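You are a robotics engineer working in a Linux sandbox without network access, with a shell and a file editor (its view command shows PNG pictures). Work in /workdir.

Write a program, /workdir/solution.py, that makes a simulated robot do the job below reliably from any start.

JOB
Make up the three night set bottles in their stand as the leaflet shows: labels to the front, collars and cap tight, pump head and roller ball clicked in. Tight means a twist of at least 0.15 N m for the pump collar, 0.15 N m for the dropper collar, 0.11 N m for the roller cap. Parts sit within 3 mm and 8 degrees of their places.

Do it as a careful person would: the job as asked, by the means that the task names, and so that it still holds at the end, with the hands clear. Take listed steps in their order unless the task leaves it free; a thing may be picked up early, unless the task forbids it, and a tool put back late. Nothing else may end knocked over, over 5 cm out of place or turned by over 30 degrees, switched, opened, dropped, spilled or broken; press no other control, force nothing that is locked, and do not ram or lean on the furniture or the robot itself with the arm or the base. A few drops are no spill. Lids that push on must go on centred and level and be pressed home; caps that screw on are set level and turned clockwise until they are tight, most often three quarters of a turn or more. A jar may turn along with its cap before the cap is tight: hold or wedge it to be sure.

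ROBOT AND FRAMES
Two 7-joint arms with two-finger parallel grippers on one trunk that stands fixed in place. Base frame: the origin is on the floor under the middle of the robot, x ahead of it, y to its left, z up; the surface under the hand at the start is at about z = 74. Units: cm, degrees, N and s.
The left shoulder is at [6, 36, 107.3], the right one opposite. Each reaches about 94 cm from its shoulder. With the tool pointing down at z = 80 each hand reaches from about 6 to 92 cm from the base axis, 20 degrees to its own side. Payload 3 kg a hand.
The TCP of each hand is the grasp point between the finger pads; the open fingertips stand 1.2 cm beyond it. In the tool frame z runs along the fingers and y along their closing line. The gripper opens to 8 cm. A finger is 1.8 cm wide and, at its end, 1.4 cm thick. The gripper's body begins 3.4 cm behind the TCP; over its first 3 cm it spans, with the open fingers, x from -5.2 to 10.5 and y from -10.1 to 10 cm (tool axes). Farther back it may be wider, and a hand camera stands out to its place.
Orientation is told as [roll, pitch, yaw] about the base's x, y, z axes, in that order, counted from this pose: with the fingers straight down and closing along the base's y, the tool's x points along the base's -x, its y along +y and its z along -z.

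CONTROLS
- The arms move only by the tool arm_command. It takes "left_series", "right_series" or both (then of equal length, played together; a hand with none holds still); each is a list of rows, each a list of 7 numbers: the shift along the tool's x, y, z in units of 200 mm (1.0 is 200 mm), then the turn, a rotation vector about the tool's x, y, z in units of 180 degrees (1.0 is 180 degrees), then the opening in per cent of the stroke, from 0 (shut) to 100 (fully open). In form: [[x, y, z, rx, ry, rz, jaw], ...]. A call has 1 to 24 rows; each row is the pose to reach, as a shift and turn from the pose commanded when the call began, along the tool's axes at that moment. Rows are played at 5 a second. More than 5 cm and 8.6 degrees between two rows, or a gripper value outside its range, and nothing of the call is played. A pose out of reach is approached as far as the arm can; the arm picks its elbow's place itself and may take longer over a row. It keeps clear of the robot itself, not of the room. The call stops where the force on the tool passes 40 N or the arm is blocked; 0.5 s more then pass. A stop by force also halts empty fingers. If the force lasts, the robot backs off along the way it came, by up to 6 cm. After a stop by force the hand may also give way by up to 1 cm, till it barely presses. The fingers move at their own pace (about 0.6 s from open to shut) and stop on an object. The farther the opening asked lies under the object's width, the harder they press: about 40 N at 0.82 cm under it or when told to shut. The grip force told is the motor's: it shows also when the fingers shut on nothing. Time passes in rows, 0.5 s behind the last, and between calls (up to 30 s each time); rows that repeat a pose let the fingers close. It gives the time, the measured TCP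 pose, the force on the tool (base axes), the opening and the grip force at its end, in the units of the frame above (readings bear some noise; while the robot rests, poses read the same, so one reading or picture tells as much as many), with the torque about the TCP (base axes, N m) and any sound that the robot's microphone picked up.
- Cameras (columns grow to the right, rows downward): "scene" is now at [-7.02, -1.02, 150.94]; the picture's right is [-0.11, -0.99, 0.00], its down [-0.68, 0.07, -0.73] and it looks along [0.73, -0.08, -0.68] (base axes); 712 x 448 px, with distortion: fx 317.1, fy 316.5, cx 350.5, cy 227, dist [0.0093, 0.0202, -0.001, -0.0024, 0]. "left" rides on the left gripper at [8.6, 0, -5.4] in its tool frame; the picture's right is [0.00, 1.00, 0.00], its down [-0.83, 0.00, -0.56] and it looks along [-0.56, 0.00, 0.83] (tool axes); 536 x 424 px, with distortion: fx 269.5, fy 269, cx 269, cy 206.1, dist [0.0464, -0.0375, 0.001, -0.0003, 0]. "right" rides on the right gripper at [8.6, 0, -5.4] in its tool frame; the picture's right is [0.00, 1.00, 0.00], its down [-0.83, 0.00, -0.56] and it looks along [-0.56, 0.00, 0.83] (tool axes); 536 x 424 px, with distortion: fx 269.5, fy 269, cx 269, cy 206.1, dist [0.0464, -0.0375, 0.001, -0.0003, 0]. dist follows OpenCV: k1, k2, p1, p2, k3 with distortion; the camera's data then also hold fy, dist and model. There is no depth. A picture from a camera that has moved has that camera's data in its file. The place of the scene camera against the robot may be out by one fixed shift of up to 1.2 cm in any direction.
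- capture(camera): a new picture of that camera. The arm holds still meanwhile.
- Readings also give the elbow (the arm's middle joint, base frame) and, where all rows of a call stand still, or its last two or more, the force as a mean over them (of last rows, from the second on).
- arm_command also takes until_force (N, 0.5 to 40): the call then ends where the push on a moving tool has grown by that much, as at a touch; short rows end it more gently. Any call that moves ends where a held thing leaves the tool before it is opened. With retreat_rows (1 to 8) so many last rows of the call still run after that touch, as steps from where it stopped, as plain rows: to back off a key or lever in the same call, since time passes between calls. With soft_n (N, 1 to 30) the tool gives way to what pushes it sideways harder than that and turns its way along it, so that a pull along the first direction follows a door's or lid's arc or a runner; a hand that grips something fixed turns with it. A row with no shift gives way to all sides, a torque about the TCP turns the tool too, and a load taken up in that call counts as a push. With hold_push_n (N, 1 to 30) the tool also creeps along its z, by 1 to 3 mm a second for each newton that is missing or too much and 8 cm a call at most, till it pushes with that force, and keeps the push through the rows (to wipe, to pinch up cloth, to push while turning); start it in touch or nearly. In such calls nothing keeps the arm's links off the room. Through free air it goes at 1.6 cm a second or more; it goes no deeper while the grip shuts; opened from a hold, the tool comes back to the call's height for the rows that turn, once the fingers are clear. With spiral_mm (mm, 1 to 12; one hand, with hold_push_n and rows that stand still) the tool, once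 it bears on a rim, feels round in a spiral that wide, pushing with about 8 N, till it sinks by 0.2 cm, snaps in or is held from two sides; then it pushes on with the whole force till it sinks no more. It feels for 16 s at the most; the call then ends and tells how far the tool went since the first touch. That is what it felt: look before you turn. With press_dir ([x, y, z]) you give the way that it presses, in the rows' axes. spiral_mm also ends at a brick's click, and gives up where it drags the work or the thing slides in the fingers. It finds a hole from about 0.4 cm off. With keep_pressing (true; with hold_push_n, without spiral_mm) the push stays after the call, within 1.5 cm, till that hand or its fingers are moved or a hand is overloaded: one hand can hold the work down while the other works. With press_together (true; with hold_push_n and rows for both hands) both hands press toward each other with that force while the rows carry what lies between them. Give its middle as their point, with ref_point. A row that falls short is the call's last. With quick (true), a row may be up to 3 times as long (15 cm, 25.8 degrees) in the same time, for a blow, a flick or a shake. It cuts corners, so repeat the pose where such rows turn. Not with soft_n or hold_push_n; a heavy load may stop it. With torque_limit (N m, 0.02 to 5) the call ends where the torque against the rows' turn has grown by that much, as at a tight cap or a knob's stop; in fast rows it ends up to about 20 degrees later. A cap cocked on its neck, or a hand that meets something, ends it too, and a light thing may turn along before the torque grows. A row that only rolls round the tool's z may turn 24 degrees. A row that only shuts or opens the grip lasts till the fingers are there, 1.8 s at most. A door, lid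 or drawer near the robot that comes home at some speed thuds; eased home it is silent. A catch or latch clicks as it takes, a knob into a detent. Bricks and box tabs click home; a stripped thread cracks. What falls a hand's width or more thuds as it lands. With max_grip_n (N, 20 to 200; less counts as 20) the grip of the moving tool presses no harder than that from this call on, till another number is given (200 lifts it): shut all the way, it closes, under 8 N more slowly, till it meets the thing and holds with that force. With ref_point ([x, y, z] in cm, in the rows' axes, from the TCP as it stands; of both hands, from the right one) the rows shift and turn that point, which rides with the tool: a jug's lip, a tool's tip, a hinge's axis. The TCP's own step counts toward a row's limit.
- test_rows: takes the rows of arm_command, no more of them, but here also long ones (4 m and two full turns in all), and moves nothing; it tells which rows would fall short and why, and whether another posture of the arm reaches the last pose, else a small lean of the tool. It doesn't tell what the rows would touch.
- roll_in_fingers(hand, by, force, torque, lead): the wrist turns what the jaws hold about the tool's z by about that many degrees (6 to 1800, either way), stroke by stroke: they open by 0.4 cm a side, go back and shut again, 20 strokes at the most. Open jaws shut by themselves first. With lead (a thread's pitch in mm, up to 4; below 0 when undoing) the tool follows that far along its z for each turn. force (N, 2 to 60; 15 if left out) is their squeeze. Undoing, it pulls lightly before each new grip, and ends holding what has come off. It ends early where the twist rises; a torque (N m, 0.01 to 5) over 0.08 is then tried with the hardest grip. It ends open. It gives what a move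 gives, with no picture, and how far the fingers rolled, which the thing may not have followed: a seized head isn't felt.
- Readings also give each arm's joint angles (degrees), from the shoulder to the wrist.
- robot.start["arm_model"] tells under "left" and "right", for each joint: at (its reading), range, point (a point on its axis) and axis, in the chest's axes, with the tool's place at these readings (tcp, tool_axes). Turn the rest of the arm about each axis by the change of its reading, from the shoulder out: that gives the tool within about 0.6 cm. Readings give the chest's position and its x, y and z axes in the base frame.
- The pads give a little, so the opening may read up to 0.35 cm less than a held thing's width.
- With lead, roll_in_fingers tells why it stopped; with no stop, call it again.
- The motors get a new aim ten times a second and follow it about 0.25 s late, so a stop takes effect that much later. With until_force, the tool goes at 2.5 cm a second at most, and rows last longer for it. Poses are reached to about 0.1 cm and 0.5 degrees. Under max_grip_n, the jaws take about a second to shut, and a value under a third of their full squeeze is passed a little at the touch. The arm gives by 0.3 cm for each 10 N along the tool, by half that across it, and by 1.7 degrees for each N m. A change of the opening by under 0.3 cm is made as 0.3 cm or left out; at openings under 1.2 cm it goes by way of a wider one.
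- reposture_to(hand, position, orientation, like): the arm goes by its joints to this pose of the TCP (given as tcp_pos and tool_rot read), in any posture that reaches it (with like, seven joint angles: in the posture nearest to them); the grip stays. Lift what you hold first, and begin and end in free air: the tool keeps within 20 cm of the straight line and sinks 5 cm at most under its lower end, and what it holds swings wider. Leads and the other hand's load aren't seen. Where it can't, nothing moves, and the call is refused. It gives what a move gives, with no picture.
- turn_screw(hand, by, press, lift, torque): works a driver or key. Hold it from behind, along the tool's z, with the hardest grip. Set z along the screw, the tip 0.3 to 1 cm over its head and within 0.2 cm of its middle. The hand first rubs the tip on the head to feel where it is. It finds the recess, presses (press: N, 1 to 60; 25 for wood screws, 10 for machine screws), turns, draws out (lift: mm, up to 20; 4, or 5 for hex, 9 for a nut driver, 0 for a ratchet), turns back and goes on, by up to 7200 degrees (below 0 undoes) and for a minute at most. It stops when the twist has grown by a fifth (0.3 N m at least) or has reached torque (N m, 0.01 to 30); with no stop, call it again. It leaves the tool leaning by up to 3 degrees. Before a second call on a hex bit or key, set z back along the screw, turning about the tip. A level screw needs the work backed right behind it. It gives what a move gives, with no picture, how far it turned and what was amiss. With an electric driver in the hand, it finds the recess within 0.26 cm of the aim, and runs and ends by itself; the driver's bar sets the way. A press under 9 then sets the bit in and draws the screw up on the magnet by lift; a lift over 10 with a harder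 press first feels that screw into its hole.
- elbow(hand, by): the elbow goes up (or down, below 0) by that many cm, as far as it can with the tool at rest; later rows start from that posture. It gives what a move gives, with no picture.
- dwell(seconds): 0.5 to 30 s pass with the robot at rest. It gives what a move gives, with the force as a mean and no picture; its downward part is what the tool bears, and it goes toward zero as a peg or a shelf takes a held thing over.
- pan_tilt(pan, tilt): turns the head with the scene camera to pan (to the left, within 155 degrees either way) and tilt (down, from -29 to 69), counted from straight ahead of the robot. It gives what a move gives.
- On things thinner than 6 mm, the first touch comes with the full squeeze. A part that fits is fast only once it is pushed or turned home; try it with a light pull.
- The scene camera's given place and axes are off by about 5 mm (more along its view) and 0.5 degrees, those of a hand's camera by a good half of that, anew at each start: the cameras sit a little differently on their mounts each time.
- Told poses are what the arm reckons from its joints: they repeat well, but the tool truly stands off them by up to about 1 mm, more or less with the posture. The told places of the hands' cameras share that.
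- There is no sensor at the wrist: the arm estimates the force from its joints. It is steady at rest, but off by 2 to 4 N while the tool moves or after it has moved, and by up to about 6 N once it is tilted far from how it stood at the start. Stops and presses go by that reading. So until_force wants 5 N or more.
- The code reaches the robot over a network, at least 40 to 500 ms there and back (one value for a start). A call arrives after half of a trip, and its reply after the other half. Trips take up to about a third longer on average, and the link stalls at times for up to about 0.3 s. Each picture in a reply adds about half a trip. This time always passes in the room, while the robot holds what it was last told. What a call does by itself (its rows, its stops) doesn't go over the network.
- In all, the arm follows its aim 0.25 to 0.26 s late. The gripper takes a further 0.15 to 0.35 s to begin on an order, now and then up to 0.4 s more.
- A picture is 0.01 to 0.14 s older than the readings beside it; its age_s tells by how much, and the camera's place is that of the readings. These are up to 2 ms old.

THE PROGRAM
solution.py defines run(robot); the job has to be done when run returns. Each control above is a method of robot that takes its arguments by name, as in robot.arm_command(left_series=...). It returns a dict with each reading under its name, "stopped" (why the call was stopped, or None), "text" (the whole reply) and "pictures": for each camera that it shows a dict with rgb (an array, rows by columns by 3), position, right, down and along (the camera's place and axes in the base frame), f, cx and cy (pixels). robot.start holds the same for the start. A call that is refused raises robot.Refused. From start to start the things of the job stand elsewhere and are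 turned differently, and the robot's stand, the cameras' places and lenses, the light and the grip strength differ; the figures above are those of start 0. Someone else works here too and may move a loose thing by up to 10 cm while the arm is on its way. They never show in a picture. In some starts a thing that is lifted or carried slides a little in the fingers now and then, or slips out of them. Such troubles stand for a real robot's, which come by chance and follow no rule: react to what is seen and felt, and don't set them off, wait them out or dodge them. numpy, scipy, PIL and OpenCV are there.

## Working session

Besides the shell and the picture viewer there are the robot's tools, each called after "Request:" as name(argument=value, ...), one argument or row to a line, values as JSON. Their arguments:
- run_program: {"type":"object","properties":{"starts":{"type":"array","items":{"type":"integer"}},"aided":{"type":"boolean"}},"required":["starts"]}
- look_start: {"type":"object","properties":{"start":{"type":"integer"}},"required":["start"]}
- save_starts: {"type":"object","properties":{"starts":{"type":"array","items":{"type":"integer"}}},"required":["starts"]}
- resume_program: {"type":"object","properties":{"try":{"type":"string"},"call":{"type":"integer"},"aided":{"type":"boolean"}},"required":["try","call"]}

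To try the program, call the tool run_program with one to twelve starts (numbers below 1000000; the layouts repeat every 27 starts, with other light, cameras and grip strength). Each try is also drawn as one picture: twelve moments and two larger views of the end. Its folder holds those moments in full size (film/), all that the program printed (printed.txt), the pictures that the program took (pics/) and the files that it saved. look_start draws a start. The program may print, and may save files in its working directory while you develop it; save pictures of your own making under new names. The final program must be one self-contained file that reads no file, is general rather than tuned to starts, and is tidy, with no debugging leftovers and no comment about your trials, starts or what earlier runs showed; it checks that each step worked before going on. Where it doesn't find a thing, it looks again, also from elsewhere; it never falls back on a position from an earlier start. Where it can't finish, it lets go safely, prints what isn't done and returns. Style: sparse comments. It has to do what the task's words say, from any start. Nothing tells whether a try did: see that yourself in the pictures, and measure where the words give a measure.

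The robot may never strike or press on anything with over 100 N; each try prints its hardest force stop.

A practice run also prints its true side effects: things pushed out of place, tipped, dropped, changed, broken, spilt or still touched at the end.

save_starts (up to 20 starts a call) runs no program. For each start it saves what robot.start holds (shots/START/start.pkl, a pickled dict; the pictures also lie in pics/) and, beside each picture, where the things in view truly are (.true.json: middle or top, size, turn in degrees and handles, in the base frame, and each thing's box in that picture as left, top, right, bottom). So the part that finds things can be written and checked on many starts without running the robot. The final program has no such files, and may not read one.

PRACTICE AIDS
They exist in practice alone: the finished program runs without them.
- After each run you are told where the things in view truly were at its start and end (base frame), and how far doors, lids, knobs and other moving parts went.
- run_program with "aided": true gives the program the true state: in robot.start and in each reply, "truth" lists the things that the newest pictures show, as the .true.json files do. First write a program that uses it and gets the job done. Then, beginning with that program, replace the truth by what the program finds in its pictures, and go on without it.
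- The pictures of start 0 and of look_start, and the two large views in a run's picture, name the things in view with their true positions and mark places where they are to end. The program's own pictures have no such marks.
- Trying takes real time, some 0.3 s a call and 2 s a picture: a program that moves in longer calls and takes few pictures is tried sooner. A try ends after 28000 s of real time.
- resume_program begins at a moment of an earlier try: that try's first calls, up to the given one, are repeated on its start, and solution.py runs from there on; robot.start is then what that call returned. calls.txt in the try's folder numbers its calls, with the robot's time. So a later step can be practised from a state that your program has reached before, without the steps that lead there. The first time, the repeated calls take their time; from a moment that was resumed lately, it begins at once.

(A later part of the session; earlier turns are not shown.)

```bash
cd /workdir; ls dev runs | head -120; cat dev/core.py
```

```text
dev:
arm.py
build.sh
calib.py
core.py
data.py
dbg.py
dims.pkl
exp1.py
exp2.py
exp3.py
exp4.py
exp5.py
exp6.py
exp7.py
exp8.py
find.py
fitdims.py
fl.sh
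head5.py
head6.py
lib0.py
lv.py
mont.py
mounts.pkl
off.py
old
shapes.py
shp.py
sl.sh
t1.py
t10.py
t11.py
t12.py
t13.py
t14.py
t15.py
t16.py
t17.py
t2.py
t3.py
t4.py
t5.py
t6.py
t7.py
t8.py
t9.py

runs:
002_start1
004_start22
005_start12
006_start12
007_start16
007_start19
007_start20
007_start26
008_start16
009_start16
010_start16
011_start13
011_start20
011_start3
012_start3
013_start3
014_start3
015_start3
016_start3
017_start13
018_start3
019_start3
020_start3
021_start3
022_start3
023_start3
024_start3
025_start3
026_start3
027_start3
028_start3
029_start3
030_start3
031_start3
032_start3
033_start3
034_start3
035_start3
036_start3
037_start3
038_start3
039_start3
040_start3
041_start3
042_start3
043_start3
044_start3
045_start3
046_start3
047_start3
048_start3
049_start3
050_start3
051_start27
051_start29
051_start34
051_start37
051_start39
051_start44
051_start45
051_start48
051_start50
051_start51
import copy
import math

import numpy as np
import cv2
from scipy.spatial.transform import Rotation

UP = np.array([0.0, 0.0, 1.0])
TOOL_DOWN = np.diag([-1.0, 1.0, -1.0])
TABLE = 74.0

# Colours as log(R/G), log(B/G): the table's wood as a camera sees it, the others against that wood, with their spreads.
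WOOD = np.array([0.12, -0.32, 4.85], np.float32)
PAINTS = {"wood": (0.0, 0.0, 0.05, 0.08), "teal": (-0.38, 0.34, 0.08, 0.06), "grey": (-0.1, 0.235, 0.055, 0.065),
          "pink": (0.29, 0.34, 0.08, 0.07), "brown": (0.39, -0.3, 0.09, 0.2), "green": (-0.62, -0.04, 0.2, 0.09),
          "gold": (0.12, -0.64, 0.06, 0.16), "crimson": (0.55, 0.45, 0.08, 0.07)}


def turn(rotvec):
    return cv2.Rodrigues(np.radians(np.asarray(rotvec, float)))[0]


def about_z(angle):
    return turn(UP * angle)


def unit(v):
    return v / np.maximum(np.linalg.norm(v, axis=-1, keepdims=True), 1e-9)


def wrap(angle):
    return (angle + 180) % 360 - 180


class Shape:
    """Edges and opaque solids of a thing, in its own frame.

    An edge sample with a radius stands for the silhouette of a rod of that radius."""

    def __init__(self):
        self.points, self.tangents, self.radii = np.zeros((0, 3)), np.zeros((0, 3)), np.zeros(0)
        self.boxes, self.rods, self.spots = [], [], []

    def spot(self, paint, points, weight=1.0):
        """Points that show this paint from above; with a weight under 0, points that don't."""
        self.spots.append((paint, np.array(points, float), weight))

    def bounds(self):
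        radii = np.abs(self.radii)[:, None] * np.sqrt(np.maximum(1 - self.tangents ** 2, 0))
        return np.array([(self.points - radii).min(0), (self.points + radii).max(0)])

    def edge(self, points, tangents, radius):
        for r in (radius, -radius) if radius else (0,):
            self.points = np.vstack([self.points, points])
            self.tangents = np.vstack([self.tangents, np.broadcast_to(tangents, points.shape)])
            self.radii = np.r_[self.radii, np.full(len(points), r)]

    def line(self, a, b, radius=0, step=0.2):
        a, b = np.array(a, float), np.array(b, float)
        n = max(2, int(np.linalg.norm(b - a) / step + 0.37))
        self.edge(a + (b - a) * ((np.arange(n) + 0.5) / n)[:, None], unit(b - a), radius)

    def loop(self, corners, radius=0, step=0.2):
        for a, b in zip(corners, corners[1:] + corners[:1]):
            self.line(a, b, radius, step)

    def ring(self, r, z, radius=0, at=(0, 0), n=32):
        self.edge(circle(r, z, n) + (*at, 0), np.cross(UP, circle(1, 0, n)), radius)

    def rod(self, r, z0, z1, at=(0, 0), rims=(True, True), step=0.15):
        self.line((*at, z0 + 0.05), (*at, z1 - 0.05), r, step)
        for z, drawn in zip((z0, z1), rims):
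            if drawn:
                self.ring(r, z, at=at)
        self.rods.append((*at, r, z0, z1))

    def block(self, low, high, r, step=0.25):
        """A box whose edges are rounded by r."""
        low, high = np.array(low, float), np.array(high, float)
        ends = np.array([low + r, high - r])
        for axis in range(3):
            for i, j in ((0, 0), (0, 1), (1, 0), (1, 1)):
                a, b = ends.copy()
                u, v = (axis + 1) % 3, (axis + 2) % 3
                a[u] = b[u] = ends[i, u]
                a[v] = b[v] = ends[j, v]
                self.line(a, b, r, step)
            lo, hi = ends.copy()
            lo[axis], hi[axis] = low[axis], high[axis]
            self.boxes.append((lo, hi))


def circle(r, z, n=8):
    a = np.arange(n) * 2 * np.pi / n
    return np.c_[r * np.cos(a), r * np.sin(a), np.full(n, z)]


def rectangle(x0, x1, y0, y1, z):
    return [(x0, y0, z), (x1, y0, z), (x1, y1, z), (x0, y1, z)]


def front_rectangle(half, y, z0, z1):
    return [(-half, y, z0), (half, y, z0), (half, y, z1), (-half, y, z1)]


class Body:
    def __init__(self, shape, pos, axes):
        self.shape, self.pos, self.axes = shape, np.array(pos, float), np.array(axes, float)

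    def world(self, local):
        return self.pos + np.asarray(local, float) @ self.axes.T

    @property
    def yaw(self):
        return math.degrees(math.atan2(self.axes[1, 0], self.axes[0, 0]))

    def outline(self, eye):
        s = self.shape
        points, tangents = self.world(s.points), s.tangents @ self.axes.T
        to_eye = eye - points
        to_eye -= tangents * (to_eye * tangents).sum(1, keepdims=True)
        sine = np.clip(np.abs(s.radii) / np.maximum(np.linalg.norm(to_eye, axis=1), 1e-6), 0, 1)
        to_eye = unit(to_eye)
        side = np.cross(tangents, to_eye) * (s.radii * np.sqrt(1 - sine ** 2))[:, None]
        return points + side + to_eye * (np.abs(s.radii) * sine)[:, None], tangents

    def hides(self, points, eye, margin):
        """Which points this body, grown by margin, covers as seen from eye."""
        start = (points - self.pos) @ self.axes
        way = (eye - points) @ self.axes
        way[np.abs(way) < 1e-9] = 1e-9
        hidden = np.zeros(len(points), bool)
        for low, high in self.shape.boxes:
            a, b = (low - margin - start) / way, (high + margin - start) / way
            hidden |= np.maximum(np.minimum(a, b).max(1), 0) < np.minimum(np.maximum(a, b).min(1), 1)
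        flat = (way[:, :2] ** 2).sum(1)
        for x, y, r, z0, z1 in self.shape.rods:
            offset = start[:, :2] - (x, y)
            mid = -(offset * way[:, :2]).sum(1) / flat
            half = np.sqrt(np.maximum(mid ** 2 - ((offset ** 2).sum(1) - (r + margin) ** 2) / flat, 0))
            a, b = (z0 - margin - start[:, 2]) / way[:, 2], (z1 + margin - start[:, 2]) / way[:, 2]
            enter = np.maximum(np.maximum(mid - half, np.minimum(a, b)), 0)
            hidden |= enter < np.minimum(np.minimum(mid + half, np.maximum(a, b)), 1)
        return hidden


class View:
    """A picture with its camera; mount is the camera's shift (cm) and turn (degrees) in its own axes."""

    def __init__(self, picture, mount, blockers=()):
        self.rgb = np.ascontiguousarray(picture["rgb"])
        self.told_eye = np.array(picture["position"], float)
        u, _, vt = np.linalg.svd(np.array([picture[k] for k in ("right", "down", "along")], float))
        self.told_axes = u @ vt
        self.focal = np.array([picture["f"], picture.get("fy", picture["f"])], float)
        self.centre = np.array([picture["cx"], picture["cy"]], float)
        self.dist = np.array(picture.get("dist", np.zeros(5)), float)
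        self.size = np.array(self.rgb.shape[1::-1])
        self.blockers = list(blockers)
        self.tone = cv2.GaussianBlur(np.sqrt(self.rgb.astype(np.float32) + 10), (0, 0), 0.6)
        self.slopes, self.paints = {}, {}
        self.mount(mount)

    def mount(self, mount):
        self.eye = self.told_eye + mount[:3] @ self.told_axes
        self.axes = turn(mount[3:]) @ self.told_axes

    def bare(self):
        view = copy.copy(self)
        view.blockers = []
        return view

    def project(self, points):
        p = (points - self.eye) @ self.axes.T
        depth = np.maximum(p[..., 2], 1e-3)
        x, y = np.clip(p[..., 0] / depth, -1.6, 1.6), np.clip(p[..., 1] / depth, -1.2, 1.2)
        k1, k2, p1, p2, k3 = self.dist
        r2 = x * x + y * y
        gain = 1 + r2 * (k1 + r2 * (k2 + r2 * k3))
        bent = np.stack([x * gain + 2 * p1 * x * y + p2 * (r2 + 2 * x * x),
                         y * gain + 2 * p2 * x * y + p1 * (r2 + 2 * y * y)], -1)
        bent[(p[..., 2] < 1) | (r2 > 2.2)] = 9
        return bent * self.focal + self.centre

    def rays(self, pixels):
        pixels = (np.asarray(pixels, float).reshape(-1, 1, 2) - self.centre) / self.focal
        flat = cv2.undistortPoints(pixels, np.eye(3), self.dist)[:, 0]
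        return np.c_[flat, np.ones(len(flat))] @ self.axes

    def on_level(self, pixels, z):
        rays = self.rays(pixels)
        return self.eye + rays * ((z - self.eye[2]) / np.minimum(rays[:, 2:], -1e-3))

    def inside(self, pixels, border=3):
        return ((pixels > border) & (pixels < self.size - 1 - border)).all(-1)

    def sample(self, image, pixels):
        grid = pixels.reshape(len(pixels), -1, 2).astype(np.float32)
        values = cv2.remap(image, grid, None, cv2.INTER_LINEAR, borderMode=cv2.BORDER_REPLICATE)
        return values.reshape(pixels.shape[:-1] + image.shape[2:])

    def paint(self, name):
        """For each pixel, how likely it is to show this paint."""
        if not self.paints:
            red, green, blue = np.log(cv2.GaussianBlur(self.rgb.astype(np.float32), (0, 0), 0.7) + 6).transpose(2, 0, 1)
            tint = np.dstack([red - green, blue - green, green])
            table = self.project(grid(((55, 100), 50, 0), 0.7) + TABLE * UP)
            table = tint[tuple(table[self.inside(table)].astype(int).T[::-1])]
            wood = table[(np.abs(table - WOOD) < (0.14, 0.15, 1.2)).all(1)]
            u, v, light = (tint - (np.median(wood, 0) if len(wood) > 60 else WOOD)).transpose(2, 0, 1)
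            fits = {key: np.exp(-0.5 * (((u - u0) / su) ** 2 + ((v - v0) / sv) ** 2)) for key, (u0, v0, su, sv) in PAINTS.items()}
            total = sum(fits.values()) + 0.03
            self.paints.update({key: value / total for key, value in fits.items()})
            grey = self.paints["grey"]
            self.paints.update(white=grey * np.clip((light + 1.3) / 0.7, 0, 1), silver=grey * np.clip((light + 2.0) / 0.5, 0, 1),
                               black=np.clip((-1.3 - light) / 0.4, 0, 1) * np.clip(2 * grey + 0.3, 0, 1))
        return self.paints[name]

    def paint_score(self, body, shifts):
        """How well the body's paint would match the picture at each shift."""
        score = np.zeros(len(shifts))
        for paint, points, weight in body.shape.spots:
            for part in np.array_split(np.arange(len(shifts)), len(shifts) // 20000 + 1):
                pixels = self.project(body.world(points) + shifts[part, None])
                score[part] += weight * (self.sample(self.paint(paint), pixels) * self.inside(pixels, 0)).mean(1)
        return score

    def edges_of(self, body, others=()):
        """Indices, pixels and normals of the body's edge samples that are in plain sight."""
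        points, tangents = body.outline(self.eye)
        pixels = self.project(points)
        along = (self.project(points + 0.02 * tangents) - pixels) / 0.02
        scale = self.focal[0] / np.linalg.norm(points - self.eye, axis=1)
        seen = self.inside(pixels) & (np.linalg.norm(along, axis=1) > 0.3 * scale)
        seen &= ~body.hides(points, self.eye, -0.012)
        for other in others:
            if other is not body:
                seen &= ~other.hides(points, self.eye, -0.012)
        for blocker in self.blockers:
            if blocker.shape is not body.shape:
                seen &= ~blocker.hides(points, self.eye, 0.1)
        index = np.flatnonzero(seen)
        return index, pixels[index], unit(along[index]) @ np.array([[0, 1.0], [-1, 0]])

    def edge_score(self, body, shifts, blur=1.0, others=(), most=160):
        """How well the body's edges would lie on the picture's at each shift, and how many were tried."""
        if blur not in self.slopes:
            smooth = cv2.GaussianBlur(self.tone, (0, 0), blur)
            gx, gy = (cv2.Sobel(smooth, -1, k, 1 - k, scale=(0.6 + blur) / 8) for k in (1, 0))
            self.slopes[blur] = np.dstack([(gx * gx - gy * gy).sum(2), (2 * gx * gy).sum(2)])
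        index, _, normals = self.edges_of(body, others)
        count = len(index)
        if count < 5:
            return np.zeros(len(shifts)), 0
        some = np.unique(np.linspace(0, count - 1, most).astype(int))
        (nx, ny), points = normals[some].T, body.outline(self.eye)[0][index[some]]
        scores = []
        for part in np.array_split(shifts, len(shifts) // 2000 + 1):
            pixels = self.project(points + part[:, None])
            slope = self.sample(self.slopes[blur], pixels)
            across = np.sqrt(np.maximum(slope[..., 0] * (nx * nx - ny * ny) + slope[..., 1] * 2 * nx * ny, 0))
            scores.append((across / (across + 0.6) * self.inside(pixels)).mean(1))
        return np.concatenate(scores), count

    def nearest_edges(self, pixels, normals, reach):
        """Offset along each normal to the likeliest edge within reach, and that edge's strength."""
        steps = np.arange(-reach - 1.5, reach + 1.6, 0.5)
        line = pixels[:, None] + normals[:, None] * steps[:, None]
        sideways = normals[:, None, ::-1] * (1, -1)
        profile = sum(self.sample(self.tone, line + k * sideways) for k in (-1, 0, 1)) / 3
        slope = np.linalg.norm(profile[:, 2:] - profile[:, :-2], axis=2)
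        left, mid, right = slope[:, :-2], slope[:, 1:-1], slope[:, 2:]
        steps = steps[2:-2]
        score = np.where((mid >= left) & (mid > right), np.minimum(mid, 1.5) * np.exp(-(steps / reach) ** 2), 0)
        pick = np.arange(len(pixels)), score.argmax(1)
        left, mid, right = left[pick], mid[pick], right[pick]
        offset = steps[pick[1]] + 0.25 * (right - left) / np.maximum(2 * mid - left - right, 1e-6)
        return offset, np.where(score[pick] > 0, mid, 0)


def adjust(place, spread, pairs, others=(), reaches=(6, 4, 3, 2, 2, 1.5)):
    """Moves the parameters that place() applies till the bodies' edges lie on those in the views.

    Returns the parameters and the share of the edge samples that were matched."""
    spread = np.asarray(spread, float)
    x = np.zeros(len(spread))
    share = 0.0
    for reach in reaches:
        place(x)
        found = []
        for view, body in pairs:
            index, pixels, normals = view.edges_of(body, others)
            if len(index):
                offset, strength = view.nearest_edges(pixels, normals, reach)
                found.append((view, body, index, pixels, normals, offset, strength))
        if not found:
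            return x, 0.0
        offset = np.concatenate([f[5] for f in found])
        trust = np.clip((np.concatenate([f[6] for f in found]) - 0.15) / 0.5, 0, 1)
        slopes = np.zeros((len(offset), len(x)))
        for k, step in enumerate(np.eye(len(x)) * 1e-3):
            place(x + step)
            slopes[:, k] = np.concatenate([((view.project(body.outline(view.eye)[0][index]) - pixels) * normals).sum(1)
                                           for view, body, index, pixels, normals, _, _ in found]) / 1e-3
        change = np.zeros(len(x))
        for _ in range(6):
            weight = trust / (1 + ((offset - slopes @ change) / (0.3 * reach)) ** 2) ** 2
            change = np.linalg.solve(slopes.T @ (slopes * weight[:, None]) + np.diag(spread ** -2),
                                     slopes.T @ (weight * offset) - x / spread ** 2)
        x = x + change
        share = float(np.mean((np.abs(offset - slopes @ change) < 0.8) * trust))
    place(x)
    return x, share


def grid(spans, step):
    """Shifts within the given half spans, or (low, high) pairs, along three axes."""
    spans = [span if np.ndim(span) else (-span, span) for span in spans]
    ticks = [np.arange(math.ceil(low / step - 1e-6), math.floor(high / step + 1e-6) + 1) * step for low, high in spans]
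    return np.stack(np.meshgrid(*ticks, indexing="ij"), -1).reshape(-1, 3)


def scores_at(pairs, shifts, blur=1.0, others=()):
    tried = [view.edge_score(body, shifts, blur, others) for view, body in pairs]
    return sum(score * count for score, count in tried) / max(sum(count for _, count in tried), 1)
```

```bash
cd /workdir/dev; cat shapes.py; cat calib.py
```

```text
STAND_TOP, STAND_HALF, POCKET_FLOOR, TRAY_HALF, TRAY_FLOOR = 2.8, (10.0, 3.8), 0.8, (13.5, 8.0), 0.4
# pocket's place along the stand, half width, shoulder, neck radius, bore radius, height, label (half width, foot, top)
BOTTLES = {"lotion bottle": (-6.4, 1.9, 8.6, 1.2, 0.72, 10.0, (1.52, 2.37, 7.21)),
           "serum bottle": (0.0, 1.6, 6.6, 0.89, 0.57, 8.0, (1.22, 2.39, 6.03)),
           "eye gel bottle": (6.0, 1.3, 5.8, 0.79, 0.52, 7.2, (0.92, 2.37, 5.23))}
# outer radius, height, radius of the hole
CAPS = {"pump collar": (1.6, 1.75, 0.62), "dropper collar": (1.3, 1.8, 0.62), "roller cap": (1.2, 3.15, 0)}
# parts that stand in a holder: its height over the table and its radius
HOLDERS = {"pump stem": (8.4, 0.95), "pipette": (6.6, 0.8), "roller ball": (1.4, 0.95)}
ROUND = (*CAPS, *HOLDERS)
# The hand in its tool frame: a finger, counted from its pad's face, and the body with its bracket and camera.
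FINGER_BOXES = np.array([((-0.9, -0.03, -0.65), (0.9, 1.4, 0.9)), ((-0.9, 0.9, -1.6), (0.9, 2.1, -0.65)),
                         ((-1.0, 1.3, -2.4), (1.0, 2.8, -1.5)), ((-1.1, 1.4, -5), (1.1, 3.3, -2.3))])
PALM_BOXES = np.array([((-1.7, 0, -5), (1.7, 10.1, -3.4)), ((-2.4, 0, -15), (2.4, 10.1, -5)),
                       ((-5.2, 0, -15), (0, 1.6, -4.3)), ((0, 0, -15), (10.5, 2.5, -4.5))])


def make_stand():
    s = Shape()
    hx, hy = STAND_HALF
    s.loop(rectangle(-hx + 0.02, hx - 0.02, -hy, hy, STAND_TOP), step=0.4)
    s.loop(front_rectangle(4.52, -hy, 0.89, 2.31), step=0.4)
    s.boxes.append((np.array([-hx, -hy, 0]), np.array([hx, hy, STAND_TOP])))
    for at, half, *_ in BOTTLES.values():
        pocket = half + 0.045
        s.loop(rectangle(at - pocket, at + pocket, -pocket, pocket, STAND_TOP))
    along = np.linspace(-9.2, 9.2, 7)
    s.spot("white", [(x, y, STAND_TOP) for x in along for y in (-2.9, 2.9)] + [(x, 0, STAND_TOP) for x in (-9.2, -3, 3, 8.7)])
    s.spot("white", [(x, y, STAND_TOP) for x in along for y in (-6, 6)] + [(x, y, STAND_TOP) for x in (-12, 12) for y in (-2, 0, 2)], -1)
    return s


def make_tray():
    s = Shape()
    hx, hy = TRAY_HALF
    for k in (1, -1):
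        s.line((1 - hx, k * (hy - 0.15), 1.2), (hx - 1, k * (hy - 0.15), 1.2), 0.15, 0.6)
        s.line((k * (hx - 0.15), 1 - hy, 1.2), (k * (hx - 0.15), hy - 1, 1.2), 0.15, 0.6)
    for margin, weight in ((-0.9, 1), (0.9, -1)):
        x, y = hx + margin, hy + margin
        s.spot("teal", [(t * x, k * y, 1) for t in np.linspace(-0.85, 0.85, 7) for k in (1, -1)]
               + [(k * x, t * y, 1) for t in np.linspace(-0.75, 0.75, 5) for k in (1, -1)], weight)
    return s


def make_bottle(half, shoulder, neck, bore, height, label, paint):
    s = Shape()
    s.block((-half + 0.015, -half + 0.015, 0), (half - 0.015, half - 0.015, shoulder), 0.25)
    s.rod(neck, shoulder, height - 0.04, rims=(False, True))
    s.ring(bore, height - 0.04)
    s.loop(front_rectangle(label[0], -half - 0.005, *label[1:]))
    s.spot(paint, np.vstack([circle(half - 0.25, shoulder), circle(neck - 0.15, height - 0.1), circle(half - 0.4, 0.5)]))
    s.spot(paint, circle(half * 1.4 + 1.3, shoulder), -0.5)
    return s


def make_shapes():
    """The things as the leaflet draws them: z up, the front along -y. Inserts count from their seating face."""
    shapes = {"stand": make_stand(), "tray": make_tray()}
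    for (name, sizes), paint in zip(BOTTLES.items(), ("pink", "brown", "green")):
        shapes[name] = make_bottle(*sizes[1:], paint)
    for (name, (radius, height, hole)), paint in zip(CAPS.items(), ("gold", "white", "silver")):
        s = shapes[name] = Shape()
        s.rod(radius, 0, height)
        s.spot(paint, circle((radius + hole) / 2, height, 12) if hole else np.vstack([circle(0.3, height, 6), circle(0.95, height)]))
        s.spot(paint, circle(radius + 1.0, height, 12), -0.7)
        if hole:
            s.ring(hole, height)
    s = shapes["pump stem"] = Shape()
    s.rod(1.14, 0, 0.2)
    s.rod(0.6, 0.2, 1.4, rims=(False, True))
    s.rod(0.28, 1.4, 2.6, rims=(False, True))
    s.rod(0.55, -3.0, 0, rims=(False, False))
    s.rod(0.17, -7.8, -3.5, rims=(False, False))
    s.spot("white", np.vstack([circle(0.85, 0.2), np.outer((0.6, 1.0, 1.4, 1.9, 2.3), UP)]))
    s.spot("white", circle(2.4, 0.8), -0.7)
    s = shapes["pipette"] = Shape()
    s.rod(0.83, 0, 0.12, rims=(True, False))
    s.rod(0.59, 0.12, 2.6, rims=(False, False))
    s.ring(0.001, 2.6, 0.59, n=8)
    s.rod(0.3, -5.2, 0, rims=(False, False))
    s.spot("black", np.vstack([circle(0.3, z, 4) for z in (0.4, 1.2, 2.0, 2.7)]))
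    s.spot("black", circle(2.2, 1.6), -0.7)
    s = shapes["roller ball"] = Shape()
    s.rod(0.755, 0, 0.88)
    s.ring(0.45, 0.88)
    s.rod(0.52, -0.8, 0, rims=(True, False))
    s.spot("silver", np.vstack([circle(0.55, 0.8), [(0, 0, 1.1)]]))
    s.spot("silver", circle(1.2, 0.8, 12), -1)
    s = shapes["pump head"] = Shape()
    s.rod(0.9, 0, 1.72)
    s.block((-0.35, -2.39, 1.15), (0.35, -0.8, 1.7), 0.08, 0.15)
    s.spot("crimson", circle(0.6, 1.6), 0.7)
    s.spot("crimson", [(0, y, 1.5) for y in (-1.3, -1.7, -2.1)], 0.3)
    for name, (height, radius) in HOLDERS.items():
        s = shapes[name + " holder"] = Shape()
        s.rod(radius, -height, -0.02)
    s = shapes["pad"] = Shape()
    for x, z, end in ((0.87, 0.85, 1.3), (0.87, -0.65, 0.83), (-0.87, -0.65, 0.83)):
        s.line((x, 0.25, z), (x, end, z), step=0.1)
    s.line((0.87, 0.93, -0.55), (0.87, 0.93, 0.75), step=0.1)
    s.line((0.87, 1.415, -0.45), (0.87, 1.415, 0.75), step=0.1)
    s = shapes["finger"] = Shape()
    s.boxes = list(FINGER_BOXES)
    return shapes


SHAPES = make_shapes()


def fit(body, views, shift, tilt=0.0, spin=0.0, others=(), frame=np.eye(3), pivot=(0, 0, 0), reaches=(3, 2, 2, 1.5)):
    """Refines a body's pose; shift (cm) and tilt, spin (degrees) are the doubts along and about the frame's axes."""
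    point, axes = body.world(pivot), body.axes.copy()

    def place(x):
        body.axes = turn(frame @ x[3:]) @ axes
        body.pos = point + frame @ x[:3] - body.axes @ pivot

    spread = np.maximum(np.r_[np.broadcast_to(shift, 3), np.broadcast_to(tilt, 2), spin], 1e-4)
    return adjust(place, spread, [(view, body) for view in views], others, reaches)[1]


def snap(body, views, spans, step, turns=((0, 0, 0),), others=(), frame=np.eye(3), pivot=(0, 0, 0)):
    """Moves the body to the best of a grid of shifts and turns, given in the frame's axes."""
    point, shifts, best = body.world(pivot), grid(spans, step) @ frame.T, (-1, None, None)
    pixel = np.linalg.norm(point - views[0].eye) / views[0].focal[0]
    blur = float(np.clip(round(step / pixel) / 2, 1, 4))
    for spin in turns:
        axes = turn(frame @ spin) @ body.axes
        trial = Body(body.shape, point - axes @ pivot, axes)
        scores = scores_at([(view, trial) for view in views], shifts, blur, [o for o in others if o is not body])
        if scores.max() > best[0]:
            best = scores.max(), trial.pos + shifts[scores.argmax()], axes
    score, body.pos, body.axes = best
    return score


def spins(span, step):
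    return [(0, 0, angle) for angle in np.arange(-span, span + 1e-6, step)]


def calibrate_on_pads(arm, view):
    """Finds where the camera really sits from the open fingers in its picture."""
    bare = view.bare()
    bare.mount(np.zeros(6))
    shifts = grid((0.9, 0.9, 1.1), 0.06)
    scores = scores_at([(bare, pad) for pad in view.pads], -shifts @ bare.axes, 1.0)
    start = np.r_[shifts[scores.argmax()], 0, 0, 0]
    x, share = adjust(lambda x: bare.mount(start + np.r_[x, 0, 0, 0]), [0.3] * 3, [(bare, pad) for pad in view.pads], (), (3, 2, 2, 1.5))
    arm.mount = start + np.r_[x, 0, 0, 0]
    view.mount(arm.mount)
    return share


def calibrate_on_stand(arm, views, stand, others=()):
    """Refines the camera's mount and the stand's pose together, from views round the stand."""
    bare = [view.bare() for view in views]
    pos, axes, start = stand.pos.copy(), stand.axes.copy(), arm.mount.copy()

    def place(x):
        for view in views + bare:
            view.mount(start + x[:6])
        stand.pos, stand.axes = pos + x[6:9], about_z(x[9]) @ axes

    pairs = [(view, stand) for view in views] + [(view, pad) for view in bare for pad in view.pads]
    x, share = adjust(place, [0.3] * 3 + [0.4] * 3 + [0.5] * 3 + [3], pairs, others, (6, 4, 4, 3, 3, 2, 2, 1.5))
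    arm.mount = start + x[:6]
    return share
```

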